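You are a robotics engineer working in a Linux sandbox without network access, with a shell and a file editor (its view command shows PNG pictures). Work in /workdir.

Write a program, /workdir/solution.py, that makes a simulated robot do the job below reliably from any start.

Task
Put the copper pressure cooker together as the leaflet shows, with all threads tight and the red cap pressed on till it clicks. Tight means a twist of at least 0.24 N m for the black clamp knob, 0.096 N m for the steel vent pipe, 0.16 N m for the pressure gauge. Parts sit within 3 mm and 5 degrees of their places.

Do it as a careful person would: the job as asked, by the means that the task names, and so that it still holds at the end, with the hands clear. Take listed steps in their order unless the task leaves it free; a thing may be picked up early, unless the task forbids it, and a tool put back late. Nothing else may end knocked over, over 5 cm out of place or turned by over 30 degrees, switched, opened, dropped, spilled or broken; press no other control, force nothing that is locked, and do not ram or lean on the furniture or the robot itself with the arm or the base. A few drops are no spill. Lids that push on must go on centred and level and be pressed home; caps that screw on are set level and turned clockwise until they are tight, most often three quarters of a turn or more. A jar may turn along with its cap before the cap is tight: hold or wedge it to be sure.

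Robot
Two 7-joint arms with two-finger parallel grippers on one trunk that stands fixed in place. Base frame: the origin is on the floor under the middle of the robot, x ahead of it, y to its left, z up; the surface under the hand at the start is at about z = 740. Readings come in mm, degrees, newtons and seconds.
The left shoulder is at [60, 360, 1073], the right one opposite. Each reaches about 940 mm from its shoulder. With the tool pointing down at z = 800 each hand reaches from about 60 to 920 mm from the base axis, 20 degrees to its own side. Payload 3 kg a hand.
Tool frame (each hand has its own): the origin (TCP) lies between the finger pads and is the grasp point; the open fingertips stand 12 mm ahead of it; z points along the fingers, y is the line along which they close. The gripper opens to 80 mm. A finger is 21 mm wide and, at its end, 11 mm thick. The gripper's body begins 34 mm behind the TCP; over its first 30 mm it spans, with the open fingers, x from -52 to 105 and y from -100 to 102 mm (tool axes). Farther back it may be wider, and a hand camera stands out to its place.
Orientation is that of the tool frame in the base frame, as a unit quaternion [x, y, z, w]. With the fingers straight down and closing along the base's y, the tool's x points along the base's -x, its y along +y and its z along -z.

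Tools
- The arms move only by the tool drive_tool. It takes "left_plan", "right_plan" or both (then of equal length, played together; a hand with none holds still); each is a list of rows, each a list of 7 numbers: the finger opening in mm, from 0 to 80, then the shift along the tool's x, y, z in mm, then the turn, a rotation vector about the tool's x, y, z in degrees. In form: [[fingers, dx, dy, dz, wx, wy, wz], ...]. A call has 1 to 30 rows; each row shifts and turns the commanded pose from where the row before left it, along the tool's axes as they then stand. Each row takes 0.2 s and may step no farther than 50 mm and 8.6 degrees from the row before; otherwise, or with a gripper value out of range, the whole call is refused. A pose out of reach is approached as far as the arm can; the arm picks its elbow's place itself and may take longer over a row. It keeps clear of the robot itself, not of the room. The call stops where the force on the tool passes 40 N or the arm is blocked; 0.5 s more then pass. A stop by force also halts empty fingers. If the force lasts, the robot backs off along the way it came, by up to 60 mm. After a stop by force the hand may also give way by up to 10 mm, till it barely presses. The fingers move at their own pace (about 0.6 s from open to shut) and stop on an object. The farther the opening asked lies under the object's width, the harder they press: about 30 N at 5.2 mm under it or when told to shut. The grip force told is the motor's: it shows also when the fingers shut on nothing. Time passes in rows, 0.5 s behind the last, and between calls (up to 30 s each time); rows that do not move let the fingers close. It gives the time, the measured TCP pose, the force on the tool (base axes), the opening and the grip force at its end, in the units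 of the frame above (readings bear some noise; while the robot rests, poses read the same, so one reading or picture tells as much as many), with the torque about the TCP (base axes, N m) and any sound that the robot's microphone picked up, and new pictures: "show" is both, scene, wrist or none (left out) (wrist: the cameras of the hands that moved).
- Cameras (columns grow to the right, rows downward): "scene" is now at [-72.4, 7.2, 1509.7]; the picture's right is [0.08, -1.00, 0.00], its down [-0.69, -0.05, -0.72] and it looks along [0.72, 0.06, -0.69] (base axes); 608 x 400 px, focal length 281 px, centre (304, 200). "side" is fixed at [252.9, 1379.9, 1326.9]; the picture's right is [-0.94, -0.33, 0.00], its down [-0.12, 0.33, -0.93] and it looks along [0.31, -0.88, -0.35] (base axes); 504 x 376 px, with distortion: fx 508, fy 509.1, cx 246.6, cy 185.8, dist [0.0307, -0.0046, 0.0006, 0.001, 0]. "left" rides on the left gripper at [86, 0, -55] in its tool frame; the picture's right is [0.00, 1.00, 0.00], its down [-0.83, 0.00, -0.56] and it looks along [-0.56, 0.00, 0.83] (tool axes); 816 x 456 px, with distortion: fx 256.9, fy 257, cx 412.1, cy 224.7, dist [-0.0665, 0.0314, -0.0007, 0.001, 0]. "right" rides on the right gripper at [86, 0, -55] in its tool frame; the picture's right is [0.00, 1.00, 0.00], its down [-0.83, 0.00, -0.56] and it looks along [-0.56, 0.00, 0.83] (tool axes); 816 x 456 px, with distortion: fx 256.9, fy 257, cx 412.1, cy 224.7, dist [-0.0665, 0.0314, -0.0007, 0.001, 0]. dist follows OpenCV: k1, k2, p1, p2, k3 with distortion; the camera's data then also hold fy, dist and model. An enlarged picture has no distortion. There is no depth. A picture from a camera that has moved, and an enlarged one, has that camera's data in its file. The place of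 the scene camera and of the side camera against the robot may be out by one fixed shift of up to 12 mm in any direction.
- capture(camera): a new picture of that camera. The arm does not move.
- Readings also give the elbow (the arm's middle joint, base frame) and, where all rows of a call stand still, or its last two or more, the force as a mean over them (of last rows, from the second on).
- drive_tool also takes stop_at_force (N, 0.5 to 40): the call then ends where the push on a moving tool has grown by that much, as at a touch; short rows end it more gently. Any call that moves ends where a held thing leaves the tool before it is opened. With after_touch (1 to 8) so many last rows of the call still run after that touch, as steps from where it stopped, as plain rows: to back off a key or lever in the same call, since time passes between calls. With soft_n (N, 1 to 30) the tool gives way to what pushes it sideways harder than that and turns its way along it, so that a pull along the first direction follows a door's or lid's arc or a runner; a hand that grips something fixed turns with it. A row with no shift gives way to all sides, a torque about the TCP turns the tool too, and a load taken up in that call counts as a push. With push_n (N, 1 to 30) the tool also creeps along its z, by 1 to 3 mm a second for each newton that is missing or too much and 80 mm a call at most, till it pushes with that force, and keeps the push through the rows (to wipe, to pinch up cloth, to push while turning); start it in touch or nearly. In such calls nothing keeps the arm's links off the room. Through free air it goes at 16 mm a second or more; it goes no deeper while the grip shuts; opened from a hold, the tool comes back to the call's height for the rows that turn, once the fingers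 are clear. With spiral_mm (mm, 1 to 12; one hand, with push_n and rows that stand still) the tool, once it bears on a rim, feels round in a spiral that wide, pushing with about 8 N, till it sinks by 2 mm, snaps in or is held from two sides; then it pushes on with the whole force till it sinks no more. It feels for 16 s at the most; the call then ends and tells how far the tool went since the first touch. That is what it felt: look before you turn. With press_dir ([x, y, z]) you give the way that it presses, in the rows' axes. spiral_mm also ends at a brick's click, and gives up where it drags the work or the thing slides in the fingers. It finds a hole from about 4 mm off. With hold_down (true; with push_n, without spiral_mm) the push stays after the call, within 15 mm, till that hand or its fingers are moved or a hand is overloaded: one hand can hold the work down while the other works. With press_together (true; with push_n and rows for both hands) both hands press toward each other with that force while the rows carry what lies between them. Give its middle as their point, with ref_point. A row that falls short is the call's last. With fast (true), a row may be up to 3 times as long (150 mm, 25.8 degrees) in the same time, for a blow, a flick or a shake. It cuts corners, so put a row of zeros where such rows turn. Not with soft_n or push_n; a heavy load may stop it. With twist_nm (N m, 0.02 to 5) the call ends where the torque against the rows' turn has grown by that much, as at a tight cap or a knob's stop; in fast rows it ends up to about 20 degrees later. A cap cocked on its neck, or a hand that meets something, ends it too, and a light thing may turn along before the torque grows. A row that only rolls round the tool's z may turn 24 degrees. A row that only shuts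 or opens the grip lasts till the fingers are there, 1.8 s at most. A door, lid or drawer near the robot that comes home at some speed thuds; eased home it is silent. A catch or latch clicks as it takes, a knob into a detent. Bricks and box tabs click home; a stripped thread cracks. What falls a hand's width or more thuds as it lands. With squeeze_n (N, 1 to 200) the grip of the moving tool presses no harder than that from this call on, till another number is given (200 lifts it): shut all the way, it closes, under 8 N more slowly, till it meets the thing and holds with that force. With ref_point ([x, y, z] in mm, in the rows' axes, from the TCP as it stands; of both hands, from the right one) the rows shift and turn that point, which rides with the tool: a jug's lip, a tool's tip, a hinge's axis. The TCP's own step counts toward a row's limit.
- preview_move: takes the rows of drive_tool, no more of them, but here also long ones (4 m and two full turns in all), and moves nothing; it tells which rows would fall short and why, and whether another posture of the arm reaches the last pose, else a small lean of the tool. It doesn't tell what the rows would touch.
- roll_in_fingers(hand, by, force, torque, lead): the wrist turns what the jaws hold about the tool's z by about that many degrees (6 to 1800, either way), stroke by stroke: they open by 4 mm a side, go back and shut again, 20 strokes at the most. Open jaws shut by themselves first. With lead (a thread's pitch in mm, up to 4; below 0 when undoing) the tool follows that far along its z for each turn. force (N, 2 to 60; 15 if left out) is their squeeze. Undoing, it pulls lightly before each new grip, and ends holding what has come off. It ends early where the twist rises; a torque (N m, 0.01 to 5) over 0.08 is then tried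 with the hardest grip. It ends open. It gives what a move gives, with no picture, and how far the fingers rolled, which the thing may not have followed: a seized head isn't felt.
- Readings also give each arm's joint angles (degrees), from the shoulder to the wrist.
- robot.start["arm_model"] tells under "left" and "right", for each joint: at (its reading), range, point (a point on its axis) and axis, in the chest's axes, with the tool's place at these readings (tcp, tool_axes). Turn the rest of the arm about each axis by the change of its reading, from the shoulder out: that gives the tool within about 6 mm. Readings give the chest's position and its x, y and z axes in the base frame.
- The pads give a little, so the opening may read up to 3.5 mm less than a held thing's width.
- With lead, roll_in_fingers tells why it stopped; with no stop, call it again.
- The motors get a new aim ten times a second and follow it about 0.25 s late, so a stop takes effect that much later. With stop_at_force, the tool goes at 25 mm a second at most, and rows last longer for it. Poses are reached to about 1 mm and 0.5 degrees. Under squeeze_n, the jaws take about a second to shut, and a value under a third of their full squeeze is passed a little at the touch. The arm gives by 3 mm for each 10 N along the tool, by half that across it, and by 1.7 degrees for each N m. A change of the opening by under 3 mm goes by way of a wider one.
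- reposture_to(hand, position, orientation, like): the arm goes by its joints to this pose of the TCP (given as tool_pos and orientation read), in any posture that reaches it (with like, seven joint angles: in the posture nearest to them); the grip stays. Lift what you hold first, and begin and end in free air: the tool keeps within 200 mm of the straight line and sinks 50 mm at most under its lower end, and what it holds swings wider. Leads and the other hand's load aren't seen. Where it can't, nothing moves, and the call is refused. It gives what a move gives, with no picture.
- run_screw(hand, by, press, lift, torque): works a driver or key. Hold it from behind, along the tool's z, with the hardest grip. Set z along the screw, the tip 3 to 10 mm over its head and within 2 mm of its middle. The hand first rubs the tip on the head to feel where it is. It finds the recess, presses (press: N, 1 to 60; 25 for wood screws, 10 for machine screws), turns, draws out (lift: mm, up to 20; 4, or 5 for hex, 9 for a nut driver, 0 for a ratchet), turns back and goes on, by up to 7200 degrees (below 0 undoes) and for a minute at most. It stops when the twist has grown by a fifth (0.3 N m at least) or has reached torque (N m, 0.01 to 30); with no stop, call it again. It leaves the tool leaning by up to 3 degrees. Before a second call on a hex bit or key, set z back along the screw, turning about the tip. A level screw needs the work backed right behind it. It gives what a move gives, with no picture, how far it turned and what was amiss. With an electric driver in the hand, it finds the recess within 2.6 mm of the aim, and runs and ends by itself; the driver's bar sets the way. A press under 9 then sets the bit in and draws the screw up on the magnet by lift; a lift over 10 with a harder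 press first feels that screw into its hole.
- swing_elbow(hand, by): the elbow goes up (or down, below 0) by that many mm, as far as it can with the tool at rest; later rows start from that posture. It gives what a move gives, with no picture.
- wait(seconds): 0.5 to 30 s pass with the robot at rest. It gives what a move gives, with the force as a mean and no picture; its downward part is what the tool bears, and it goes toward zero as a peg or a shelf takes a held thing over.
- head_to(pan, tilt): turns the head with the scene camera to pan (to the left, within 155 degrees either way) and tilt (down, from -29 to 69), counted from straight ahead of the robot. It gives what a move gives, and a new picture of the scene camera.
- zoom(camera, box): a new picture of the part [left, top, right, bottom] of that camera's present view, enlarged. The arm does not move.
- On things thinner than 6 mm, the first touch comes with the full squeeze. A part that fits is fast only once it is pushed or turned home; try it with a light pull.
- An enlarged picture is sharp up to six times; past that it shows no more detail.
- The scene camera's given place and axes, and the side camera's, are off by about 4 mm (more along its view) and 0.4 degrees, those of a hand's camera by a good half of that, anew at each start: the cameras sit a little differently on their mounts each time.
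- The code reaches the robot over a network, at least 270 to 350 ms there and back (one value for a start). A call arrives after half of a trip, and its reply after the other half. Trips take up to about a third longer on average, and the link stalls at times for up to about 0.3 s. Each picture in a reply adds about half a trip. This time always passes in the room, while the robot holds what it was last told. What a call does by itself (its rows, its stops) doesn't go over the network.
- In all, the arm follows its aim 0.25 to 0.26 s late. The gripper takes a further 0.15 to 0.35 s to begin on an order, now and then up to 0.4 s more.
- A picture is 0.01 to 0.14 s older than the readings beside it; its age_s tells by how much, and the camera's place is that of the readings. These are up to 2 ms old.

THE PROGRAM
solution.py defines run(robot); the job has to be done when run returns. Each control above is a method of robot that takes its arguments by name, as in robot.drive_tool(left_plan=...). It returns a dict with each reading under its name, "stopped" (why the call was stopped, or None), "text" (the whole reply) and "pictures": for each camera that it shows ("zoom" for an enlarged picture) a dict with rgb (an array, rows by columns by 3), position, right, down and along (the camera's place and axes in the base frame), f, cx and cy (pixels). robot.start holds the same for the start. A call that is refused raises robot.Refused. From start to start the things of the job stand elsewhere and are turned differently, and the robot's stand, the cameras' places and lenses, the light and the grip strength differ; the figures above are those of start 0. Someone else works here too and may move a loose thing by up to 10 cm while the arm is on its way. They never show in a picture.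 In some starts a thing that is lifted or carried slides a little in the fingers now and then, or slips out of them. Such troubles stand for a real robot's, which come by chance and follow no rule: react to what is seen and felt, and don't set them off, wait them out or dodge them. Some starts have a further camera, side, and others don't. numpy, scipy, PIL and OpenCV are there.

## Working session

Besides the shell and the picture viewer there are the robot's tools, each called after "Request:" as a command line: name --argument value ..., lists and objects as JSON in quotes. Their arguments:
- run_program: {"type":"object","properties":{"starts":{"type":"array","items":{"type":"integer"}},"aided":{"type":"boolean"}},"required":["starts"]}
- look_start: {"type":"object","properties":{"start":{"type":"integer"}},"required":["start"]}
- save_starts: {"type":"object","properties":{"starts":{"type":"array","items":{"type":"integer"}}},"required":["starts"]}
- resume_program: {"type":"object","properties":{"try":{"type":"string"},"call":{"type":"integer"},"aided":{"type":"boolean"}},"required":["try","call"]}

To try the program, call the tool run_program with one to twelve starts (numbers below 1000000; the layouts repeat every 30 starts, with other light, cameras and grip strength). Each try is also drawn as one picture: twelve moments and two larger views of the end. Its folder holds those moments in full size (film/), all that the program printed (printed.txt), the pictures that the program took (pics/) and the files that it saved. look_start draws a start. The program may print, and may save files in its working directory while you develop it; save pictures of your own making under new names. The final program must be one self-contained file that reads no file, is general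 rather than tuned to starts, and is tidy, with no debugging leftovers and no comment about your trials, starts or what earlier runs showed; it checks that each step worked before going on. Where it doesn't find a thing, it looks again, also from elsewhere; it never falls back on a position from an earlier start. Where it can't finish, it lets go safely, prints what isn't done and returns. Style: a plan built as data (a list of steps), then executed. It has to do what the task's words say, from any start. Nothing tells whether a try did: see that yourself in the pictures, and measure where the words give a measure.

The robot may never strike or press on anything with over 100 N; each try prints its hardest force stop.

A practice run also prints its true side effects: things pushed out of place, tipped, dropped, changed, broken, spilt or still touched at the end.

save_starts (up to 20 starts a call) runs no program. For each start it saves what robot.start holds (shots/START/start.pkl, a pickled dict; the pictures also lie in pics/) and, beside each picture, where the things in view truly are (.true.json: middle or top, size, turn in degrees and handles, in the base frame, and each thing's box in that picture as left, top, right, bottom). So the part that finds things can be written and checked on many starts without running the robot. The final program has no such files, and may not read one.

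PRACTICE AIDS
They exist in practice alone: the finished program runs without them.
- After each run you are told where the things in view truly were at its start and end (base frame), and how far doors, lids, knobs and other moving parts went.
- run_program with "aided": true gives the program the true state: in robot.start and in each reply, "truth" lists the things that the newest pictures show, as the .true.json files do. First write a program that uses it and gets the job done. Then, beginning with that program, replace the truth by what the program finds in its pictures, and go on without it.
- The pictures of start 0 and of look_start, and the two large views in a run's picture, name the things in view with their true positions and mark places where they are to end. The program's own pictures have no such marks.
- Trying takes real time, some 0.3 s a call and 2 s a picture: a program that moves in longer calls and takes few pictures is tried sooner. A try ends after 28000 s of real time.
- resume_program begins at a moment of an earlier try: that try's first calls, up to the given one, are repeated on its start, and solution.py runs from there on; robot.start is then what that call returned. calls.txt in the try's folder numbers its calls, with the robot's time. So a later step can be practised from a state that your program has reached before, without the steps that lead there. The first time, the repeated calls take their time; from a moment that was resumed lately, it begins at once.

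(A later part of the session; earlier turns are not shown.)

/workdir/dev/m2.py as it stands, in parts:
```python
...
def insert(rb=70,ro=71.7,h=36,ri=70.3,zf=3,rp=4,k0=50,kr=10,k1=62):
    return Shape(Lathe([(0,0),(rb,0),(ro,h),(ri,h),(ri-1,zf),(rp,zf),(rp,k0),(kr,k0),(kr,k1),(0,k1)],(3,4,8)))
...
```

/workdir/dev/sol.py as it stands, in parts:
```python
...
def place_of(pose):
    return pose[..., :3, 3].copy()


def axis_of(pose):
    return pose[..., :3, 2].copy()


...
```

```bash
cd /workdir && cat src/e_camera.py src/h_plan_view.py; cat dev/spy.py; cat dev/build.sh dev/touch.py
```

```text
# ---------------------------------------------------------------------------------------------
# The hand and its camera
# ---------------------------------------------------------------------------------------------

TOLD_MOUNT = frame(Rotation.from_euler("xyz", [-34.2, 0, 90], degrees=True).as_matrix(), [85.6, 0, -54.4])
PAD_EDGES = np.array([[(9.31, 9.09, -4.5), (9.31, 9.09, 8.5)], [(8.0, 7.77, -5.92), (-8.0, 7.77, -5.92)],
                      [(-8.78, 0.7, -5.15), (-8.84, 6.0, -5.27)], [(5.8, 1.0, 12.17), (5.89, 7.3, 12.28)],
                      [(9.36, 13.89, -4.5), (9.29, 13.78, 8.5)]])
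PAD_MIDDLE = 3.7
PALM = block((-21, 21), (-102, 102), (-100, -33))
HAND = Shape(block((-34, 34), (-102, 102), (-62, -33)), block((-34, 34), (-108, 108), (-100, -62)),
             block((-56, 46), (-79, 79), (-100, -39)), cylinder(50, -240, -100))
HAND_POINTS = np.concatenate([
    HAND.skin(9), carry(turn(X * 90), Prism([(46, -100), (90, -84), (108, -69), (89, -46), (72, -60), (46, -75)], -17, 17).surface(8))])
NARROWEST_ZOOM = 136


def finger_blocks(width, half=9.3, steps=((0, 13.6, -5, 12.5), (7.5, 19, -13, -5), (11, 25, -33, -13))):
    return [block((-half, half), side * (width / 2 + np.array(step[:2])), step[2:]) for side in (1, -1) for step in steps]


@functools.lru_cache(32)
def finger_points(width):
    """Points round the room that the fingers take up."""
    return Shape(*finger_blocks(width, 11, ((0, 12, -1.5, 12.3), (0, 22.3, -33, -1.5)))).skin(4.5)


def pad_outline(pose):
    """Points and directions of the sharp edges of the open fingers."""
    ends = np.concatenate([(PAD_EDGES + Y * OPEN / 2) * [1, side, 1] for side in (1, -1)])
    along = np.linspace(0, 1, 12)[:, None, None]
    points = ends[:, 0] * (1 - along) + ends[:, 1] * along
    directions = np.broadcast_to(unit(ends[:, 1] - ends[:, 0]), points.shape)
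    return carry(pose, points.reshape(-1, 3)), directions.reshape(-1, 3) @ pose[:3, :3].T


class Camera:
    """The camera on one hand."""

    def __init__(self, arm):
        self.arm, self.mount, self.biases = arm, TOLD_MOUNT, []
        self.lens = arm.link.readings["pictures"][arm.name]
        self.picture_size = np.array(self.lens["rgb"].shape[1::-1])

    def picture(self, box=None):
        if box is None:
            return self.arm.link.call("capture", camera=self.arm.name)["pictures"][self.arm.name]
        return self.arm.link.call("zoom", camera=self.arm.name, box=box)["pictures"]["zoom"]

    def view_from(self, tool):
        """What the camera would frame with the hand at that pose."""
        return View(self.lens, tool @ self.mount, tool=tool)

    def box_round(self, points, tool):
        pixels = self.view_from(tool).project(points).clip(0, self.picture_size)
        shape = self.picture_size / self.picture_size[0]
        size = shape * np.clip((np.ptp(pixels, axis=0) / shape).max() + 6, NARROWEST_ZOOM, self.picture_size[0])
        corner = ((pixels.min(axis=0) + pixels.max(axis=0) - size) / 2).clip(0, self.picture_size - size)
        return [int(v) for v in (*corner, *(corner + size))]

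    def look(self, points=None):
        """A new view, enlarged round the points if there are any."""
        arm = self.arm
        picture = self.picture(None if points is None else self.box_round(points, arm.pose))
        axes = Rotation.from_matrix(np.array([picture["right"], picture["down"], picture["along"]]).T)
        told = frame(axes.as_matrix(), picture["position"]) @ inverse(TOLD_MOUNT)
        bias = np.r_[place_of(arm.pose) - place_of(told), turn_of(arm.pose @ inverse(told))]
        if not self.biases or np.abs(bias - self.biases[-1]).max() > 0.02:
            self.biases.append(bias)
        bias = np.median(self.biases, axis=0)
        tool = shift(bias[:3]) @ turn(bias[3:], place_of(told)) @ told
        hand = Shape(*finger_blocks(arm.width), PALM)
        return View(picture, tool @ self.mount, tool, [(hand, tool)])

    def calibrate(self):
        """Finds how the camera sits on its mount from the edges of the open fingers; tells whether it could."""
        here = np.eye(4)
        points, directions = pad_outline(here)
        margin = lattice(*[(-7, 7)] * 3)
        both = View(self.picture(self.box_round((points[:, None] + margin).reshape(-1, 3), here)), self.mount)
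        offsets = lattice(spread(8, 0.8), spread(8, 0.8), spread(15, 1.5)) @ self.mount[:3, :3].T
        seeming = shift(offsets[both.match(points, directions, offsets, 1.0).argmax()])
        points = carry(seeming, points)
        views = [View(self.picture(self.box_round(points[side * points[:, 1] > 0], here)), self.mount) for side in (1, -1)]

        def outline(view, pose):
            edge, way = pad_outline(pose)
            return edge[view.frames(edge)], way[view.frames(edge)]

        seeming, support = align(outline, views, seeming, place_of(self.mount), (5, 5, 5, 0.1, 0.1, 0.3), reaches_from(1.5))
        if support > 0.5:
            self.mount = inverse(seeming) @ self.mount
        return support > 0.5


# ---------------------------------------------------------------------------------------------
# The table from above
# ---------------------------------------------------------------------------------------------

CELL = 2.5


class PlanView:
    """A map of the table top, put together from several views."""

    def __init__(self, views):
        xs, ys = np.arange(440, 1100, CELL), np.arange(-740, 800, CELL)
        self.views, self.cells = views, lattice(xs, ys, [TABLE]).reshape(len(xs), len(ys), 3)

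    def layers(self, heights, others=()):
        """For each view, its tones at these heights over the cells, and how much each counts."""
        points = self.cells + np.multiply.outer(heights, Z)
        for view in self.views:
            distance = np.linalg.norm(points - view.eye, axis=-1)
            seen = distance < 560
            seen[seen] = view.sees(points[seen] + 0.3 * Z, others)
            weight = ndimage.binary_erosion(seen, np.ones((3, 3))) * (300 / distance) ** 4
            yield view.sample(view.tones(0.8), points), weight.astype(np.float32)

    @staticmethod
    def blend(layers):
        total, weights = 0.0, 0.0
        for values, weight in layers:
            total, weights = total + values * weight[..., None], weights + weight[..., None]
        return total / (weights + 0.02)

    def peaks(self, scores, least, apart):
        """The cells with the highest scores, the best first and no two of them near each other."""
        scores = scores.copy()
        while scores.max() > least:
            cell = np.unravel_index(scores.argmax(), scores.shape)
            yield cell
            scores[flat_distance(self.cells, self.cells[cell]) < apart] = least

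    def guesses(self, part, allowed, height):
        """Upright poses, so high over the table, at which the edges of a large part suit the map, the best first."""
        grain = self.blend((grain_of(cv2.GaussianBlur(tones, (0, 0), 0.7), 1.3), weight)
                           for tones, weight in self.layers(part.level + height))
        points, directions, _ = part.shape.outline(np.array([1.0, 1.0, 3000.0]), CELL,
                                                   lambda edge: np.abs(edge[:, 2] - part.level) < 7)
        half = int(flat_distance(points, 0).max() / CELL) + 2
        yaws = [0] if part.period == TURN_STEP else spread(min(part.period, 180) / 2, 200 / half)
        best, best_yaw = np.zeros(allowed.shape), np.zeros(allowed.shape)
        for yaw in yaws:
            template = np.zeros((2 * half + 1, 2 * half + 1, 2), np.float32)
            row, column = np.round(carry(turn(Z * yaw), points)[:, :2] / CELL + half).astype(int).T
            np.add.at(template, (row, column), toward(2 * (heading(directions) + yaw))[:, :2] * [1, -1] / len(points))
            scores = sum(cv2.filter2D(grain[..., i], -1, template[..., i], borderType=cv2.BORDER_CONSTANT) for i in (0, 1))
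            best, best_yaw = np.maximum(best, scores), np.where(scores > best, yaw, best_yaw)
        return [standing(self.cells[cell] + Z * height, best_yaw[cell])
                for cell in itertools.islice(self.peaks(best * allowed, 0.2, 40), 4)]

    def ground(self, pot, board, scenery):
        """The outline of the table top, and the places on it where something small stands out."""
        beyond = np.full(self.cells.shape[:2], np.inf)
        if board.pose is not None:
            beyond = (np.abs(carry(inverse(board.pose), self.cells)) - BOARD.box[1])[..., :2].max(axis=-1)
        on_board = beyond < 0
        heights = 0.5 + board.level * on_board
        near_pot = np.abs(self.cells[..., 0] - pot.pose[0, 3]) < 170
        layers = []
        for tones, weight in self.layers(heights, scenery):
            detail = tones - cv2.GaussianBlur(tones, (0, 0), 1.0)
            for surface, sure in ((on_board, on_board), (~on_board, ~on_board & near_pot)):
                sample = tones[sure & (weight > 0)]
                if len(sample) > 300:
                    tones[surface] -= np.median(sample, axis=0)
                else:
                    weight[surface] = 0
            weight[np.abs(beyond) < 4] = 0
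            contrasts = [np.linalg.norm(tones / np.float32([0.8, 0.3, 0.3]), axis=-1),
                         np.linalg.norm(detail, axis=-1) / 0.12, np.ones_like(weight)]
            layers.append((np.stack(contrasts, axis=-1).clip(0, 1), weight))
        foreign, crisp, seen = np.moveaxis(self.blend(layers), -1, 0)
        regions, _ = ndimage.label(ndimage.binary_erosion((foreign < 0.65 * seen) & (seen > 0.7), iterations=2))
        top = regions == np.bincount(regions[regions > 0]).argmax()
        corners = cv2.boxPoints(cv2.minAreaRect(self.cells[ndimage.binary_dilation(top, iterations=2)][:, :2].astype(np.float32)))
        table_top = Prism(corners, TABLE - 1, TABLE + 200)
        inside = polygon_distance(table_top.corners, self.cells[..., :2].reshape(-1, 2)).reshape(seen.shape) < -5
        foreign, crisp, seen = (cv2.GaussianBlur(layer * inside, (0, 0), 2.4) for layer in (foreign, crisp, seen))
        scores = np.sqrt(foreign * crisp) / seen.clip(0.8)
        return table_top, [self.cells[cell] + Z * board.level * on_board[cell]
                           for cell in itertools.islice(self.peaks(scores, 0.3, 22), 30)]

# ---- dev spying (not part of the solution)
import pickle, time, sys, traceback, os, resource
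np.set_printoptions(precision=1, suppress=True, linewidth=220)
import builtins
def log(*a):
    with open('log.txt','a') as f: builtins.print(*a,file=f)
SPY={'n':0,'cell':None,'save':[]}
def now(): 
    return f"[{SPY['cell'].link.readings['time_s']:.0f}s c{SPY['n']} cpu{time.process_time():.0f}]"
def pp(P): return 'None' if P is None else f"{place_of(P)} T{tilt_of(P):.1f} y{heading(P[:3,0]):.1f}"
def wrap_method(cls,name,after):
    old=getattr(cls,name)
    def new(self,*a,**k):
        r=old(self,*a,**k); after(self,r,*a,**k); return r
    setattr(cls,name,new)
_ci=Cell.__init__
def ci(self,robot): SPY['cell']=self; _ci(self,robot)
Cell.__init__=ci
def _call(self,r,control,**k):
    SPY['n']+=1
    ex=[l[:110] for l in r['text'].splitlines() if l.startswith('heard') or ('stopped' in l and 'as much as was asked' not in l) or 'out of reach' in l]
    if ex: log(now(),'   !',control,ex)
wrap_method(Link,'call',_call)
LAST={}
_loc=locate
def locate(shape,guesses,views,offsets,leeway,others=()):
    r=_loc(shape,guesses,views,offsets,leeway,others); LAST.update(shape=shape,guess=guesses[0],views=views,res=r,others=others); return r
def draw(tag,things=None):
    ims=[]
    for v in LAST['views'][-4:]:
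        im=np.ascontiguousarray(v.rgb.copy())
        for sh,pose in things or [(LAST['shape'],LAST['res'][0])]:
            for p in v.project(v.outline(sh,pose,LAST['others'])[0]): cv2.circle(im,tuple(np.round(p*16).astype(int)),16,(0,255,0),-1,cv2.LINE_AA,4)
        ims.append(cv2.resize(im,(816,456)))
    cv2.imwrite('d%04d_%s.jpg'%(SPY['n'],tag.replace(' ','_')),np.hstack(ims)[...,::-1])
def packed(v): 
    n={id(p.shape):p.name for p in SPY['cell'].parts.values()}
    return dict(pic={k:(cv2.imencode('.png',x)[1] if k=='rgb' else x) for k,x in v.picture.items()},camera=v.camera,tool=v.tool,width=SPY['cell'].arm.width,load=[(n[id(s)],P) for s,P in v.blinds if id(s) in n])
def keep(tag,views,**k):
    c=SPY['cell']
    with open('views.pkl','ab') as f: pickle.dump(dict(tag=tag,n=SPY['n'],views=[packed(v) for v in views],poses={n:p.pose for n,p in c.parts.items() if p is not c.load},truth=c.link.readings.get('truth'),**k),f)
def guarded(cls,name,label):
    old=getattr(cls,name)
    def new(self,*a,**k):
        c=SPY['cell']; nm=(a[0] if a else c.load).name; ok=False
        try: r=old(self,*a,**k); ok=True; return r
        finally:
            if LAST:
                P,s=LAST['res']; g=LAST['guess']
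                log(now(),f"  {label} {nm} {pp(P) if label=='track' else ''} d{carry(P,LAST['shape'].middle)-carry(g,LAST['shape'].middle)} r{turn_of(P@inverse(g))} s{s:.2f}"+('' if ok else ' FAILED')+(f' w{c.arm.width}' if label=='hold' else ''))
                draw(label+'_'+nm)
                if not ok or s<0.5 or label=='hold': keep(label,LAST['views'],name=nm,guess=g,res=P)
    setattr(cls,name,new)
guarded(Scout,'track','track'); guarded(Scout,'check_hold','hold')
wrap_method(Scout,'find_large',lambda s,r,part,plan:log(now(),'  large',part.name,pp(part.pose)))
_lr=Scout.look_round
def lr(self,part,**k): LAST['round']=_lr(self,part,**k); return LAST['round']
Scout.look_round=lr
_id=Scout.identify
def idf(self,place,suspects):
    _id(self,place,suspects); f=[p for p in suspects if p.pose is not None]
    V=LAST['round']; keep('identify',V,place=place,suspects=[p.name for p in suspects])
    if f:
        p=f[0]; o=self.cell.scenery([p]); LAST.update(views=V,others=o); draw('id_'+p.name,[(p.shape,p.pose)])
        log(now(),'  id',place,p.name,pp(p.pose),'mid',p.middle,'s%.2f tone %.1f'%(fit(p.shape,p.pose,V,[.05]*6,.7,o)[1],tone_error(p,p.pose,V,o)),truth(p))
    else: log(now(),'  id',place,'nothing')
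Scout.identify=idf
wrap_method(Scout,'find_small',lambda s,r,plan:keep('survey',plan.views))
wrap_method(Camera,'calibrate',lambda s,r:log(now(),'  calib',r,place_of(s.mount)))


def lean_(H): return round(180-float(tilt_of(H)))
def desc(m): return m.arm.name[0]+'/'.join(str(lean_(s.hand))+(f'd{s.drop:.0f}' if s.drop else '')+(f's{s.stroke:.0f}' if s.stroke else '') for s in m.stances)+f'({m.cost:.0f}) w{m.grip.width} at {place_of(m.stations[-1].pose)}'
wrap_method(Planner,'first_move',lambda s,r,part,t:log(now(),'  move',part.name,desc(r)))
wrap_method(Planner,'visit',lambda s,r,part,*a,**k:log(now(),'  visit',part.name,desc(r)))
def announce(name):
    old=getattr(Fitter,name)
    def new(self,*a,**k):
        log(now(),name.upper(),a[0].name if a else '')
        try: return old(self,*a,**k)
        except Trouble as e: log(now(),'  TROUBLE',e); raise
    setattr(Fitter,name,new)
for n in ('mount','screw','press','recover'): announce(n)
def _lower(self,r,depth,*a,**k):
    c=SPY['cell']; log(now(),f'  lower {depth:.1f} touch={r} F{self.force}',('load '+pp(self.pose@c.hold)) if c.load else place_of(self.pose))
wrap_method(Arm,'lower',_lower)
def _wind(self,r,angle,about,**k):
    if angle>0: log(now(),f"  wind {angle:.0f} T{self.torque_about(about):.3f} F{self.force} w{self.width} gf{self.reading('grip_force')} off{(place_of(self.pose)-about)}")
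wrap_method(Arm,'wind',_wind)
TQ=[]
wrap_method(Arm,'torque_about',lambda s,r,p:TQ.append(r))
wrap_method(Fitter,'try_torque',lambda s,r,part,goal:log(now(),f"  torque {r[1]:.3f} gf{s.cell.arm.reading('grip_force')} goal {goal:.3f} turned {part.turned:.0f}",' '.join(f'{t:.2f}' for t in TQ[-r[0]//TRIAL_STEP:]),'F',s.cell.arm.force))
def truth(part,pose=None):
    T=SPY['cell'].link.readings.get('truth')
    if not T: return ''
    T=T['things'] if isinstance(T,dict) else T
    mid=carry(part.pose if pose is None else pose,part.shape.middle*Z); c=[t for t in T if part.name.split()[-1] in t['name']]
    if not c: return ' (no truth)'
    t=min(c,key=lambda t:np.linalg.norm(mid-t['centre'])); return f" TRUE {part.name} {t['centre']} y{t['yaw']} T{t['tilt']} err{mid-t['centre']}"
def _insp(self,r,part,height=None):
    m=part.motion(part.pose,part.seat.pose(part.base,height)); log(now(),'  INSPECTED',part.name,part.middle-carry(m,part.middle),turn_of(m),truth(part),truth(part.base))
wrap_method(Fitter,'inspect',_insp)
def _set(self,r,part,seat,stance):
    c=self.cell; log(now(),'  set_on',pp(inverse(c.parts[seat.base].pose)@c.arm.pose@c.hold),'F',c.arm.force,truth(part,c.arm.pose@c.hold) if stance.drop else '',truth(c.parts[seat.base]) if stance.drop else '')
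wrap_method(Arm,'stir',lambda s,r,radius,*a:log(now(),'  STIR',radius,pp(s.pose@SPY['cell'].hold),s.force))
wrap_method(Scout,'find_fallen',lambda s,r,part:log(now(),'  fallen',part.name,pp(r),truth(part,r) if r is not None else ''))
wrap_method(Fitter,'set_on',_set)
def spied(run):
    def wrapped(robot):
        try: run(robot)
        except Exception as e:
            log(traceback.format_exc()); print('CRASH',repr(e)[:150])
        log(now(),'mem',resource.getrusage(resource.RUSAGE_SELF).ru_maxrss//1024)
    return wrapped
run=spied(run)
#!/bin/bash
# build.sh [experiment.py]: solution.py from src, with an experiment appended if given
cd /workdir; cat src/*.py > dev/sol.py; cat src/*.py "$@" > solution.py; python3 -m py_compile solution.py
import sys,re,glob
for f in sorted(glob.glob(f'/workdir/runs/{sys.argv[1]}_start*/log.txt')):
    out=[];cur=''
    for l in open(f):
        if 'MOUNT' in l: cur=l.split('MOUNT')[1].strip(); out.append('|'+cur[:4])
        m=re.search(r'lower .*touch=(\w).*load \[ *([-\d.]+) +([-\d.]+) +([-\d.]+)',l)
        if m: out.append(f'{m[1]}{float(m[4])-740:.1f}')
        m=re.search(r'set_on \[ *([-\d.]+) +([-\d.]+) +([-\d.]+)',l)
        if m: out.append(f'>{float(m[3]):.1f}')
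    print(f.split('/')[-2][4:],' '.join(out))
```

```bash
cd /workdir && for s in 10 11 13 14 16 8; do echo "== $s"; awk '/MOUNT trivet/,/MOUNT ring/' runs/029_start$s/log.txt | grep -E "MOUNT|move|lower|set_on|STIR|INSPECTED|TROUBLE" | cut -c1-260; done
```

```text
== 10
[176s c52 cpu104] MOUNT trivet
[176s c52 cpu149]   move trivet l0/1d36(27) w3.5 at [738.6 145.8 744.7]
[220s c58 cpu149]   lower 12.0 touch=False F[-0.4  0.7  0.3] [836.4 327.8 762.2]
[250s c76 cpu151]   lower 56.0 touch=True F[ 0.9  0.7 -0.1] load [739.8 145.3 782. ] T0.1 y0.1
[250s c76 cpu151]   set_on [ 0.6 -0.5 41.9] T0.3 y90.2 F [ 0.9  0.7 -0.1]  TRUE trivet [740.0, 146.0, 791.0] y0.0 T2 err[-0.2 -0.7 -1.2]  TRUE pot [740.0, 146.0, 800.0] y-90.0 T0 err[ 0.3 -0.2  0.1]
[263s c84 cpu153]   INSPECTED trivet [-0.7 -0.4  0.6] [ 0.4 -0.4 -0.1]  TRUE trivet [740.0, 146.0, 753.0] y0.0 T0 err[-0.3 -0.2 -0.8]  TRUE pot [740.0, 146.0, 800.0] y-90.0 T0 err[ 0.3 -0.1 -0.8]
[263s c84 cpu153] MOUNT insert
[263s c84 cpu156]   move insert r35/35d8(14) w19.7 at [740.4 146.2 760.5]
[296s c97 cpu157]   lower 12.0 touch=False F[-1.2  0.6 -0.3] [877.6 -36.2 801.7]
[328s c116 cpu159]   lower 68.6 touch=False F[ 0.   0.1 -1.7] load [740.9 145.2 769.5] T0.1 y29.8
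[330s c117 cpu159]   set_on [-0.1  0.4 29.4] T0.2 y119.9 F [ 2.   1.2 -0.3]  TRUE insert [740.0, 146.0, 801.0] y-83.0 T0 err[ 0.2 -0.5 -0.9]  TRUE pot [740.0, 146.0, 800.0] y-90.0 T0 err[-0.2 -0.6  0.1]
[348s c126 cpu160]   INSPECTED insert [-0.1  0.4 -0. ] [ 0.1  0.1 -0. ]  TRUE insert [740.0, 146.0, 792.0] y-83.0 T0 err[ 0. -0. -0.]  TRUE pot [740.0, 146.0, 800.0] y-90.0 T0 err[ 0.1 -0.4  0.1]
[348s c126 cpu160] MOUNT ring
== 11
[169s c51 cpu98] MOUNT trivet
[169s c51 cpu143]   move trivet l0/0d36(28) w3.5 at [740.   74.8 743.8]
[216s c58 cpu144]   lower 12.0 touch=False F[-0.4 -0.2  0.7] [842.3 326.1 763.1]
[242s c73 cpu146]   lower 57.6 touch=True F[-0.2 -0.2 -0.5] load [739.2  75.3 785.2] T0.5 y-89.9
[247s c74 cpu146]   STIR 1.0 [739.6  75.5 784.9] T0.7 y-89.9 [ 1.5 -0.2  1.6]
[248s c75 cpu146]   lower 4.2 touch=True F[0.2 0.1 0.5] load [739.   75.5 784.6] T0.9 y-90.0
[253s c76 cpu146]   STIR 1.8 [739.7  73.8 784.3] T0.7 y-89.9 [ 1.7 -2.6  1.2]
[255s c77 cpu146]   lower 3.6 touch=True F[1.2 0.4 0.1] load [739.5  74.  784.3] T0.7 y-90.0
[259s c78 cpu146]   STIR 2.6 [740.9  74.  784. ] T0.7 y-89.6 [ 0.9 -1.5  1.1]
[261s c79 cpu146]   lower 3.3 touch=True F[0.7 0.1 0.8] load [740.5  74.5 783.4] T1.1 y-89.7
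[261s c79 cpu146]   set_on [ 0.8  0.2 43.4] T0.8 y0.3 F [0.7 0.1 0.8]  TRUE trivet [740.0, 75.0, 792.0] y-90.0 T1 err[ 0.6 -0.6 -0.8]  TRUE pot [740.0, 76.0, 800.0] y-90.0 T0 err[ 0.4 -0.7  0. ]
[272s c87 cpu147]   INSPECTED trivet [ 0.  -1.   0.6] [ 0.1 -0.5  0.3]  TRUE trivet [740.0, 75.0, 753.0] y-90.0 T0 err[ 0.3 -0.2 -0.4]  TRUE pot [740.0, 76.0, 800.0] y-90.0 T0 err[ 0.1 -0.3 -0.5]
[272s c87 cpu147] MOUNT insert
[272s c87 cpu149]   move insert r25/25(4) w19.7 at [740.3  75.8 760.8]
[299s c96 cpu150]   lower 12.0 touch=False F[0.  0.  1.1] [ 869.7 -112.7  797.4]
[332s c116 cpu152]   lower 83.1 touch=True F[ 0.   0.2 -0.8] load [739.9  77.7 760.9] T0.1 y15.9
[332s c116 cpu152]   set_on [-2.1  0.4 20.8] T0.1 y105.3 F [ 0.   0.2 -0.8]  
[351s c125 cpu153]   INSPECTED insert [0.4 2.2 0.1] [-0.3 -0.1 -0. ]  TRUE insert [740.0, 78.0, 792.0] y-86.0 T0 err[-0.  -0.4  0.2]  TRUE pot [740.0, 76.0, 800.0] y-90.0 T0 err[-0.5 -0.6  0.2]
[351s c125 cpu153] MOUNT ring
== 13
[170s c51 cpu102] MOUNT trivet
[170s c51 cpu153]   move trivet l0/0d36(29) w3.5 at [741.    3.9 743.6]
[218s c59 cpu153]   lower 12.0 touch=False F[0.  0.3 0. ] [813.2 265.1 761.7]
[250s c79 cpu156]   lower 57.6 touch=True F[ 0.  -0.5 -0.3] load [739.3   3.7 785.3] T0.0 y-90.0
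[255s c80 cpu156]   STIR 1.0 [739.4   3.8 784.5] T0.6 y-89.7 [ 0.1 -1.1  2.3]
[256s c81 cpu156]   lower 3.6 touch=True F[ 1.3 -0.6  1.6] load [739.5   3.8 784.7] T0.6 y-89.7
[261s c82 cpu156]   STIR 1.8 [739.5   4.2 784.4] T0.6 y-89.8 [ 1.1 -1.5  2.1]
[262s c83 cpu156]   lower 3.6 touch=True F[ 1.5 -1.   0.5] load [739.2   4.  784.6] T0.4 y-90.0
[267s c84 cpu156]   STIR 2.6 [740.    3.6 783.9] T0.6 y-89.8 [ 1.3 -1.8  2.1]
[269s c85 cpu156]   lower 3.1 touch=True F[-0.3 -0.5  0.6] load [739.3   4.1 783.4] T1.1 y-89.8
[269s c85 cpu156]   set_on [ 0.1 -1.  43.2] T1.0 y-0.0 F [-0.3 -0.5  0.6]  TRUE trivet [740.0, 5.0, 791.0] y-90.0 T1 err[-0.6 -0.9  0.2]  TRUE pot [740.0, 4.0, 800.0] y-90.0 T0 err[0.3 0.2 0.1]
[280s c93 cpu157]   INSPECTED trivet [-1.1 -0.1  0.6] [ 0.  -0.  -0.3]  TRUE trivet [739.0, 5.0, 753.0] y-90.0 T0 err[ 0.3 -0.4  0. ]  TRUE pot [740.0, 4.0, 800.0] y-90.0 T0 err[ 0.2  0.6 -0.1]
[280s c93 cpu157] MOUNT insert
[280s c93 cpu159]   move insert r25/25(4) w19.7 at [740.3   4.7 761.2]
[307s c102 cpu160]   lower 12.0 touch=False F[-0.2 -0.6 -0.2] [ 883.8 -165.7  799. ]
[337s c119 cpu162]   lower 82.4 touch=True F[ 0.9 -0.4  0.1] load [741.1   5.4 760.9] T0.3 y30.5
[337s c119 cpu162]   set_on [-0.6  0.6 20.9] T0.2 y121.1 F [ 0.9 -0.4  0.1]  
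[349s c127 cpu164]   INSPECTED insert [0.7 0.6 0.5] [-0.3 -0.1 -0. ]  TRUE insert [741.0, 5.0, 792.0] y-59.0 T0 err[0.3 0.2 0.9]  TRUE pot [740.0, 4.0, 800.0] y-90.0 T0 err[0.6 0.6 0.4]
[349s c127 cpu164] MOUNT ring
== 14
[176s c52 cpu106] MOUNT trivet
[176s c52 cpu138]   move trivet l0/0d36(29) w3.5 at [775.3  39.3 744.3]
[223s c59 cpu138]   lower 12.0 touch=False F[-0.6  0.1 -0.1] [838.3 276.2 764. ]
[249s c74 cpu140]   lower 57.0 touch=True F[ 0.1  0.3 -0.1] load [775.5  40.1 785.7] T0.3 y-90.0
[254s c75 cpu140]   STIR 1.0 [775.7  39.7 784.9] T0.6 y-89.9 [ 1.1 -1.4  2.9]
[256s c76 cpu140]   lower 4.1 touch=True F[-0.1 -0.6  0.9] load [774.8  39.6 784.3] T1.1 y-90.1
[260s c77 cpu140]   STIR 1.8 [775.2  39.8 784.4] T1.0 y-89.9 [ 1.6 -1.3  3.1]
[262s c78 cpu140]   lower 3.7 touch=True F[ 1.7 -0.4  1.6] load [775.   39.5 784. ] T1.2 y-90.1
[267s c79 cpu140]   STIR 2.6 [776.1  38.9 783.8] T1.0 y-89.8 [ 1.9 -1.9  3.6]
[269s c80 cpu140]   lower 3.0 touch=True F[0.5 0.2 0.3] load [775.7  39.4 783.2] T1.6 y-89.8
[269s c80 cpu140]   set_on [ 0.5  0.1 43.2] T1.3 y0.1 F [0.5 0.2 0.3]  TRUE trivet [776.0, 40.0, 791.0] y-90.0 T2 err[-0.1 -0.7 -0. ]  TRUE pot [775.0, 40.0, 800.0] y-90.0 T0 err[ 0.6 -0.2  0. ]
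[282s c88 cpu142]   INSPECTED trivet [ 0.9 -0.6  0.8] [-0.4  0.4  0.4]  TRUE trivet [775.0, 40.0, 753.0] y-90.0 T0 err[ 0.5 -0.7 -0.1]  TRUE pot [775.0, 40.0, 800.0] y-90.0 T0 err[-0.1 -0.  -0.4]
[282s c88 cpu142] MOUNT insert
[282s c88 cpu146]   move insert r45/45(11) w19.7 at [ 822. -180.  740.]
[306s c95 cpu146]   lower 12.0 touch=False F[-0.4  1.7  1. ] [ 931.  -168.   801.6]
[318s c102 cpu147]   lower 18.0 touch=True F[ 0.6 -0.2  0. ] load [ 821.  -180.4  740.1] T0.5 y14.7
[322s c104 cpu147]   move insert r17/16(2) w19.7 at [774.6  39.9 760.9]
[338s c112 cpu148]   lower 12.0 touch=False F[-0.6 -0.3 -0.7] [ 819.6 -181.1  798.8]
[368s c128 cpu150]   lower 82.5 touch=True F[-0.5 -0.9  0.1] load [776.   41.2 761.2] T0.1 y30.7
[368s c128 cpu150]   set_on [-1.1  1.1 21.2] T0.1 y120.5 F [-0.5 -0.9  0.1]  
[387s c138 cpu152]   INSPECTED insert [1.1 1.3 0.1] [0.4 0.1 0. ]  TRUE insert [776.0, 41.0, 792.0] y-59.0 T0 err[-0.   0.5  0.1]  TRUE pot [775.0, 40.0, 800.0] y-90.0 T0 err[-0.1  0.2  0.1]
[387s c138 cpu152] MOUNT ring
== 16
[184s c53 cpu109] MOUNT trivet
[184s c53 cpu149]   move trivet l8/8d40(35) w3.5 at [774.4 -30.1 744.7]
[229s c61 cpu150]   lower 12.0 touch=False F[-0.6  0.6 -0.5] [857.2 216.9 762. ]
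[259s c79 cpu152]   lower 53.3 touch=True F[-0.3  1.5 -0.5] load [776.3 -30.6 787.5] T0.3 y0.0
[259s c79 cpu152]   set_on [-0.6  0.7 47.4] T0.2 y90.0 F [-0.3  1.5 -0.5]  TRUE trivet [776.0, -30.0, 796.0] y-90.0 T0 err[ 0.4 -0.6 -0.7]  TRUE pot [776.0, -31.0, 800.0] y-90.0 T0 err[-0.4 -0.2  0.1]
[277s c88 cpu154]   INSPECTED trivet [0.3 2.4 0.2] [-0.2  0.1  0.1]  TRUE trivet [776.0, -29.0, 753.0] y-90.0 T0 err[-0.6  0.1 -0.4]  TRUE pot [776.0, -31.0, 800.0] y-90.0 T0 err[-0.7 -0.2 -0.1]
[277s c88 cpu154] MOUNT insert
[277s c88 cpu157]   move insert r35/35d8(11) w19.7 at [775.1 -31.3 761.2]
[296s c94 cpu157]   lower 12.0 touch=False F[0.6 0.5 0.4] [ 912.7 -205.6  801.5]
[334s c117 cpu159]   lower 68.4 touch=False F[-0.2  0.4 -1.9] load [775.4 -31.3 769.3] T0.2 y29.8
[334s c117 cpu159]   set_on [ 0.2  0.1 29.3] T0.2 y119.5 F [-0.2  0.4 -1.9]  TRUE insert [775.0, -31.0, 800.0] y-60.0 T0 err[ 0.3 -0.4 -0. ]  TRUE pot [776.0, -31.0, 800.0] y-90.0 T0 err[-0.7 -0.1 -0. ]
[348s c126 cpu162]   INSPECTED insert [ 1.4  0.1 -0. ] [ 0.6 -0.2 -0. ]  TRUE insert [777.0, -31.0, 792.0] y-60.0 T0 err[-0.   0.4 -0.1]  TRUE pot [776.0, -31.0, 800.0] y-90.0 T0 err[-0.4  0.2 -0. ]
[348s c126 cpu162] MOUNT ring
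== 8
[181s c53 cpu100] MOUNT trivet
[181s c53 cpu140]   move trivet l8/8d40(31) w3.5 at [739.8 146.  744.5]
[228s c60 cpu140]   lower 12.0 touch=False F[ 0.1 -1.   0.1] [862.1 349.8 762.7]
[260s c79 cpu142]   lower 53.2 touch=False F[ 0.6  0.4 -1.1] load [740.4 146.2 785.8] T0.2 y90.2
[261s c80 cpu142]   set_on [-0.3  0.1 44.6] T0.2 y-179.8 F [-0.4 -0.3 -0.3]  TRUE trivet [740.0, 147.0, 793.0] y0.0 T1 err[ 0.4 -0.7 -0.5]  TRUE pot [740.0, 146.0, 800.0] y-90.0 T0 err[ 0.3 -0.   0.1]
[274s c88 cpu144]   INSPECTED trivet [ 0.4 -0.1  0.7] [0.6 0.1 0.4]  TRUE trivet [741.0, 146.0, 753.0] y0.0 T0 err[-0.4  0.3 -0.1]  TRUE pot [740.0, 146.0, 800.0] y-90.0 T0 err[ 0.3  0.2 -0.3]
[274s c88 cpu144] MOUNT insert
[274s c88 cpu147]   move insert r35/35d8(15) w19.7 at [740.2 146.4 761. ]
[301s c97 cpu147]   lower 12.0 touch=False F[ 0.5 -0.6 -0.4] [878.9 -28.2 802.8]
[328s c112 cpu149]   lower 68.1 touch=False F[ 0.2 -0.2 -1.6] load [740.7 146.1 769.1] T0.1 y30.2
[329s c113 cpu149]   set_on [ 0.5  0.3 29.2] T0.1 y120.2 F [ 0.2  0.5 -1.1]  TRUE insert [740.0, 145.0, 800.0] y-60.0 T0 err[ 0.2  0.1 -0.1]  TRUE pot [740.0, 146.0, 800.0] y-90.0 T0 err[-0.1 -0.5 -0. ]
[350s c123 cpu151]   INSPECTED insert [ 0.  -1.2  0.1] [ 0.1  0.3 -0. ]  TRUE insert [740.0, 145.0, 792.0] y-60.0 T0 err[ 0.2 -0.2  0.1]  TRUE pot [740.0, 146.0, 800.0] y-90.0 T0 err[ 0.2 -0.   0.1]
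[350s c123 cpu151] MOUNT ring
```

```bash
cd /workdir && cat > dev/tmp1.py <<'E'
import pickle,sys,numpy as np
sys.path.insert(0,'dev')
from sol import *
np.set_printoptions(precision=1,suppress=True)
for s in (10,11,13,14,16,8):
    f=open(f'runs/029_start{s}/views.pkl','rb'); last=None
    while True:
        try: d=pickle.load(f)
        except EOFError: break
        if d['tag']=='hold' and d['name']=='trivet': last=d
    H=last['res']; pot=last['poses']['pot']
    print(s,'hold',place_of(H),'axis',axis_of(H),H[:3,0], list(last['views'][0].keys()))
E
python3 dev/tmp1.py; grep -n "hold trivet" runs/029_start11/log.txt | head; cat runs/029_start11/calls.txt | sed -n 70,76p | cut -c1-400
```

```text
10 hold [16.1  0.1 22.8] axis [ 0.  0. -1.] [-0.  1.  0.] ['pic', 'camera', 'tool', 'width', 'load']
11 hold [-45.    0.1  22.8] axis [-0.  0. -1.] [-1.  0.  0.] ['pic', 'camera', 'tool', 'width', 'load']
13 hold [-45.2   0.1  23. ] axis [-0. -0. -1.] [-1.  0.  0.] ['pic', 'camera', 'tool', 'width', 'load']
14 hold [-45.2   0.1  22.1] axis [-0. -0. -1.] [-1.  0.  0.] ['pic', 'camera', 'tool', 'width', 'load']
16 hold [-42.    0.1  28.6] axis [-0.1  0.  -1. ] [ 0.  1. -0.] ['pic', 'camera', 'tool', 'width', 'load']
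8 hold [13.3  0.  25.1] axis [ 0.2  0.  -1. ] [ 1.  -0.   0.2] ['pic', 'camera', 'tool', 'width', 'load']
22:[221s c62 cpu144]   hold trivet  d[-0.  -0.  -0.2] r[ 0.  -0.3  0. ] s0.71 w2.1
24:[226s c66 cpu145]   hold trivet  d[ 0.1 -0.  -0. ] r[ 0.   0.3 -0. ] s0.75 w2.1
26:[230s c70 cpu146]   hold trivet  d[ 0.1  0.  -0. ] r[-0.1  0.1 -0. ] s0.67 w2.1
70 232.3 s zoom
71 234.3 s drive_tool
72 235.5 s drive_tool
73 242.0 s drive_tool
74 246.8 s drive_tool
75 248.4 s drive_tool
76 253.0 s drive_tool
```

```bash
cd /workdir && grep -H -E "left the|leaves|slipp|TROUBLE" runs/*/log.txt | cut -c1-220 | tail -50; cat dev/ed.py; cat dev/mock.py
```

```text
runs/025_start0/log.txt:[422s c182 cpu97]   TROUBLE the pot is not where it was
runs/025_start0/log.txt:[522s c224 cpu113]   TROUBLE the pot is not where it was
runs/025_start0/log.txt:[1618s c842 cpu210]   TROUBLE no hand can move the cap from where it is
runs/025_start0/log.txt:[1658s c861 cpu221]   TROUBLE no hand can move the cap from where it is
runs/025_start0/log.txt:[1701s c881 cpu230]   TROUBLE no hand can move the cap from where it is
runs/025_start0/log.txt:[1742s c900 cpu238]   TROUBLE no hand can move the cap from where it is
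runs/025_start0/log.txt:[1782s c920 cpu247]   TROUBLE no hand can move the cap from where it is
runs/027_start1/log.txt:[1045s c488 cpu171]   TROUBLE the first knob is 3.1 mm and 0.4 degrees off its place
runs/027_start2/log.txt:[556s c250 cpu113]   TROUBLE the lid does not go down onto its seat
runs/027_start2/log.txt:[1359s c617 cpu214]    ! drive_tool ['stopped in row 9 (left hand): the held thing left the tool; the commanded pose is now the measured one']
runs/027_start2/log.txt:[1359s c617 cpu214]   TROUBLE the left hand was stopped on its way
runs/027_start3/log.txt:[1821s c820 cpu273]   TROUBLE the weight is not where it was
runs/027_start4/log.txt:[700s c290 cpu159]   TROUBLE the pot is not where it was
runs/027_start5/log.txt:[782s c351 cpu143]   TROUBLE the second knob does not go down onto its seat
runs/027_start6/log.txt:[544s c239 cpu128]   TROUBLE the lid does not go down onto its seat
runs/027_start7/log.txt:[652s c301 cpu133]   TROUBLE the left hand fell short of its aim
runs/027_start7/log.txt:[773s c354 cpu160]   TROUBLE the left hand fell short of its aim
runs/027_start7/log.txt:[892s c403 cpu190]   TROUBLE the left hand fell short of its aim
runs/027_start7/log.txt:[1010s c453 cpu219]   TROUBLE the left hand fell short of its aim
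runs/027_start7/log.txt:[1142s c506 cpu257]   TROUBLE the left hand fell short of its aim
runs/028_start14/log.txt:[165s c73 cpu63]   TROUBLE the insert finds nothing to rest on
runs/028_start14/log.txt:[293s c126 cpu93]   TROUBLE the insert finds nothing to rest on
runs/028_start14/log.txt:[420s c177 cpu122]   TROUBLE the insert finds nothing to rest on
runs/028_start14/log.txt:[540s c227 cpu148]   TROUBLE the insert finds nothing to rest on
runs/028_start14/log.txt:[681s c286 cpu179]   TROUBLE the insert is not where it was
runs/028_start14/log.txt:[806s c337 cpu209]   TROUBLE the insert finds nothing to rest on
runs/028_start8/log.txt:[104s c38 cpu60]   TROUBLE the fingers shut to 5 mm on the insert
runs/028_start8/log.txt:[240s c94 cpu96]   TROUBLE the insert is not where it was
runs/028_start8/log.txt:[366s c146 cpu125]   TROUBLE the insert finds nothing to rest on
runs/028_start8/log.txt:[507s c199 cpu164]   TROUBLE the insert finds nothing to rest on
runs/028_start8/log.txt:[645s c250 cpu209]   TROUBLE the insert finds nothing to rest on
runs/028_start8/log.txt:[795s c309 cpu251]   TROUBLE the insert finds nothing to rest on
runs/029_start15/log.txt:[497s c201 cpu174]   TROUBLE the lid is 3.4 mm and 0.5 degrees off its place
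runs/029_start37/log.txt:[367s c128 cpu159]    ! drive_tool ['stopped in row 7 (left hand): the held thing left the tool; the commanded pose is now the measured one']
runs/029_start37/log.txt:[367s c128 cpu159]   TROUBLE the ring does not come up
def sub(path,a,b):
    path='/workdir/src/'+path+'.py' if '/' not in path else path
    s=open(path).read(); assert s.count(a)==1,(path,a[:80],s.count(a)); open(path,'w').write(s.replace(a,b))
def between(path,a,b,new):
    path='/workdir/src/'+path+'.py' if '/' not in path else path
    s=open(path).read(); assert s.count(a)==1,(path,a,s.count(a)); i=s.index(a); j=len(s) if b is None else s.index(b,i); open(path,'w').write(s[:i]+new+s[j:])
import sys,json,time,glob; sys.path.insert(0,'/workdir/dev')
from data import *
np.set_printoptions(precision=0)
class R:
    class Refused(Exception): pass
    def __init__(s,n): s.start=pickle.load(open(f'/workdir/shots/{n}/start.pkl','rb'))
NAMES={'pot':'pot','trivet':'trivet','insert':'insert','ring':'ring','lid':'lid','weight':'weight','pipe':'vent pipe','cap':'cap','gauge':'gauge'}
def setup(n):
    cell=Cell(R(n)); T=json.load(open(f'/workdir/shots/{n}/pics/000_scene.true.json'))['things']; kn=['first knob','second knob']
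    for t in T:
        k=t['name'].split()[-1]; nm=kn.pop(0) if k=='knob' else NAMES.get(k)
        if not nm: continue
        p=cell.parts[nm]; P=turn(Z*t['yaw'])@turn(Y*t['tilt']); P=shift(t['centre']-carry(P,p.shape.middle*Z))@P
        P[2,3]+=max(0,740-carry(P,p.points)[:,2].min()) if t['tilt'] else t['foot_top_z'][0]-P[2,3]
        p.pose=P
    pot=cell.parts['pot'].pose; cell.parts['board'].pose=shift(-147,0,0)@pot; cell.parts['leaflet'].pose=shift(pot[0,3]+250,pot[1,3],740)
    x=pot[0,3]; cell.table_top=Prism([(x-215,-620),(x+400,-620),(x+400,620),(x-215,620)],739,900); cell.arm=cell.arms[0]
    return cell
def lean(H): return round(180-float(tilt_of(H)))
def desc(m): return m.arm.name[0]+'/'.join(str(lean(s.hand))+(f'd{s.drop:.0f}' if s.drop else '')+(f's{s.stroke:.0f}' if s.stroke else '') for s in m.stances)+f'({m.cost:.0f})'
def fetch(cell,pl,part,targets,out):
    for o in pl.in_the_way(part):
        out.append('[aside '+o.name); m=fetch(cell,pl,o,pl.stopovers(o,0),out); o.pose=m.stations[1].pose; out.append(']')
    for _ in range(4):
        m=pl.first_move(part,targets); out.append(desc(m)); cell.arm=m.arm
        if m.stations[1] in targets: return m
        part.pose=m.stations[1].pose; out.append(f'>{part.middle[:2]}T{tilt_of(part.pose):.0f}')
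    raise Trouble('loop')
def play(cell):
    pl=Planner(cell); out=[]; seen=set()
    for action,name,*s in PLAN:
        part=cell.parts[name]
        try:
            if action=='mount':
                out.append('|'+name[:3]); seat=s[0]; base=cell.parts[seat.base]
                twins=[o for o in cell.standing_parts() if o.shape is part.shape and not o.base]
                nr=min(twins,key=lambda t:flat_distance(t.middle,place_of(seat.pose(base)))); part.pose,nr.pose=nr.pose,part.pose
                try: fetch(cell,pl,part,[Station(cell,part,seat.pose(base,seat.rest),seat.drop,3.0 if seat.thread else 0.0)],out)
                finally: part.pose=seat.pose(base); part.base,part.seat=base,seat
                cell.viewpoints(part)
            elif action=='screw' and name not in seen:
                seen.add(name); out.append('S'+desc(pl.visit(part,part.grips,part.pose,16)))
            elif action=='press': out.append('P'+desc(pl.visit(part,fingertips_over(Z*20),part.pose)))
        except Trouble as e: out.append(f'!!{e}')
    return ' '.join(out)
if __name__=='__main__':
    for n in map(int,sys.argv[1:]):
        t=time.process_time(); c=setup(n); s=play(c); print(n,place_of(c.parts['pot'].pose)[:2],f'{time.process_time()-t:.0f}s',s,flush=True)
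```

```bash
cd /workdir && for f in runs/02[79]_start*/log.txt; do echo -n "$(dirname $f | cut -c6-) "; grep -E "move trivet|INSPECTED trivet|set_on" $f | head -3 | sed -E 's/^\[[^]]*\] +//; s/TRUE.*//; s/ at .*//; s/F \[.*//' | tr '\n' ' '; echo; done;  for f in runs/02[79]_start*/log.txt; do echo -n "$(dirname $f | cut -c6-) "; grep -E "move insert|INSPECTED insert" $f | head -3 | sed -E 's/^\[[^]]*\] +//; s/TRUE.*//; s/ at .*//; s/F \[.*//' | tr '\n' ' '; echo; done
```

```text
027_start0 move trivet l0/0d36(25) w25 set_on [-0.3  0.6 41.3] T0.1 y90.2  INSPECTED trivet [ 0.3 -0.4  0.6] [ 0.8  0.2 -0.6] 
027_start1 move trivet l0/0d36(29) w3.5 set_on [ 0.1 -1.  40.2] T0.4 y90.3  INSPECTED trivet [-0.7 -1.  -1.1] [ 0.3 -1.2 -0. ] 
027_start17 move trivet l16/16d46(37) w3.5 set_on [-0.8  0.1 52.5] T0.0 y90.3  INSPECTED trivet [1.  0.7 0.4] [ 0.7  0.6 -0.2] 
027_start2 move trivet l35/35(8) w3.5 move trivet l0/0d36(31) w3.5 set_on [ 0.3  0.8 39.8] T0.1 y180.0  
027_start3 move trivet l8/8d40(32) w3.5 set_on [ 1.3  0.1 46.2] T0.2 y90.3  set_on [-0.4  1.2 21. ] T0.1 y135.4  
027_start4 move trivet l8/8d40(32) w3.5 set_on [-0.5 -1.  46.6] T0.2 y90.0  INSPECTED trivet [-1.6  0.4  1.5] [-0.1  0.7 -0.3] 
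027_start5 move trivet l16/16d46(38) w3.5 set_on [-1.   0.3 51.1] T0.1 y90.1  INSPECTED trivet [-0.5  1.   1.3] [-0.4  0.2 -0.4] 
027_start6 move trivet l16/16d46(37) w3.5 set_on [ 0.9  0.9 49.9] T0.0 y89.8  INSPECTED trivet [ 0.6 -1.   0.9] [ 0.6  0.1 -0.1] 
027_start7 move trivet l25/25d52(45) w3.5 set_on [ 0.1  0.1 56.8] T0.2 y89.6  INSPECTED trivet [-0.8  1.1  1. ] [-0.  -0.5 -0.3] 
029_start10 move trivet l0/1d36(27) w3.5 set_on [ 0.6 -0.5 41.9] T0.3 y90.2  INSPECTED trivet [-0.7 -0.4  0.6] [ 0.4 -0.4 -0.1]   
029_start11 move trivet l0/0d36(28) w3.5 set_on [ 0.8  0.2 43.4] T0.8 y0.3  INSPECTED trivet [ 0.  -1.   0.6] [ 0.1 -0.5  0.3]   
029_start12 move trivet l0/0d36(25) w25 set_on [-0.2 -0.4 41.1] T0.2 y90.1  INSPECTED trivet [-1.3  0.2  0.8] [ 0.5 -0.1 -0.4]   
029_start13 move trivet l0/0d36(29) w3.5 set_on [ 0.1 -1.  43.2] T1.0 y-0.0  INSPECTED trivet [-1.1 -0.1  0.6] [ 0.  -0.  -0.3]   
029_start14 move trivet l0/0d36(29) w3.5 set_on [ 0.5  0.1 43.2] T1.3 y0.1  INSPECTED trivet [ 0.9 -0.6  0.8] [-0.4  0.4  0.4]   
029_start15 move trivet l0/0d36(25) w25 set_on [-0.3 -0.2 41.1] T0.1 y90.2  INSPECTED trivet [0.2 0.8 1.1] [ 0.1 -0.  -0.3]   
029_start16 move trivet l8/8d40(35) w3.5 set_on [-0.6  0.7 47.4] T0.2 y90.0  INSPECTED trivet [0.3 2.4 0.2] [-0.2  0.1  0.1]   
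029_start37 move trivet l16/16d46(41) w3.5 set_on [ 0.4  0.4 51.3] T0.2 y90.1  INSPECTED trivet [0.9 1.  0.3] [-0.2  0.4 -0. ]   
029_start8 move trivet l8/8d40(31) w3.5 set_on [-0.3  0.1 44.6] T0.2 y-179.8  INSPECTED trivet [ 0.4 -0.1  0.7] [0.6 0.1 0.4]   
029_start9 move trivet l8/8d40(34) w3.5 set_on [ 0.1  0.1 46.7] T0.5 y-90.0  INSPECTED trivet [-0.1  0.9  0.9] [ 0.3 -0.1  0.1]   
027_start0 move insert r35/35(5) w19.7 move insert l0/0(0) w19.7 INSPECTED insert [ 0.2 -1.9  0.2] [ 0.4  0.2 -0. ] 
027_start1 move insert r16/16(4) w19.7 INSPECTED insert [0.9 1.1 0.3] [-0.   0.1 -0. ] 
027_start17 move insert r35/35(6) w19.7 move insert l8/8(1) w19.7 INSPECTED insert [-0.3  0.5  0.1] [ 0.2 -0.3  0. ] 
027_start2 move insert r35/35(4) w19.7 move insert r0/0(0) w19.7 INSPECTED insert [-0.2 -0.2  0.1] [-0.1 -0.  -0. ] 
027_start3 move insert r16/16(4) w19.7 INSPECTED insert [1.1 0.8 0.9] [-0.3  0.2 -0. ] 
027_start4 move insert r35/35(7) w19.7 move insert r8/8(1) w19.7 INSPECTED insert [-0.2 -1.1  0.7] [ 0.3  0.6 -0. ] 
027_start5 move insert r16/16(2) w19.7 INSPECTED insert [1.  0.7 0.1] [0.2 0.1 0. ] 
027_start6 move insert r25/25(4) w19.7 INSPECTED insert [0.1 1.1 0.1] [0.1 0.4 0. ] 
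027_start7 move insert r25/25(5) w19.7 INSPECTED insert [1.7 0.8 0.5] [ 0.1  0.6 -0. ] 
029_start10 move insert r35/35d8(14) w19.7 INSPECTED insert [-0.1  0.4 -0. ] [ 0.1  0.1 -0. ]   
029_start11 move insert r25/25(4) w19.7 INSPECTED insert [0.4 2.2 0.1] [-0.3 -0.1 -0. ]   
029_start12 move insert r35/35d8(15) w19.7 INSPECTED insert [-0.7 -2.2  0. ] [-0.2  0.1 -0. ]   
029_start13 move insert r25/25(4) w19.7 INSPECTED insert [0.7 0.6 0.5] [-0.3 -0.1 -0. ]   
029_start14 move insert r45/45(11) w19.7 move insert r17/16(2) w19.7 INSPECTED insert [1.1 1.3 0.1] [0.4 0.1 0. ]   
029_start15 move insert r25/25(9) w19.7 INSPECTED insert [0.  1.6 0.1] [ 0.5 -0.2  0. ]   
029_start16 move insert r35/35d8(11) w19.7 INSPECTED insert [ 1.4  0.1 -0. ] [ 0.6 -0.2 -0. ]   
029_start37 move insert r25/25(8) w19.7 INSPECTED insert [1.6 0.1 0. ] [-0.5 -0.4 -0. ]   
029_start8 move insert r35/35d8(15) w19.7 INSPECTED insert [ 0.  -1.2  0.1] [ 0.1  0.3 -0. ]   
029_start9 move insert r25/25(7) w19.7 INSPECTED insert [-0.3 -1.1  0.2] [0.  0.3 0. ]   
```

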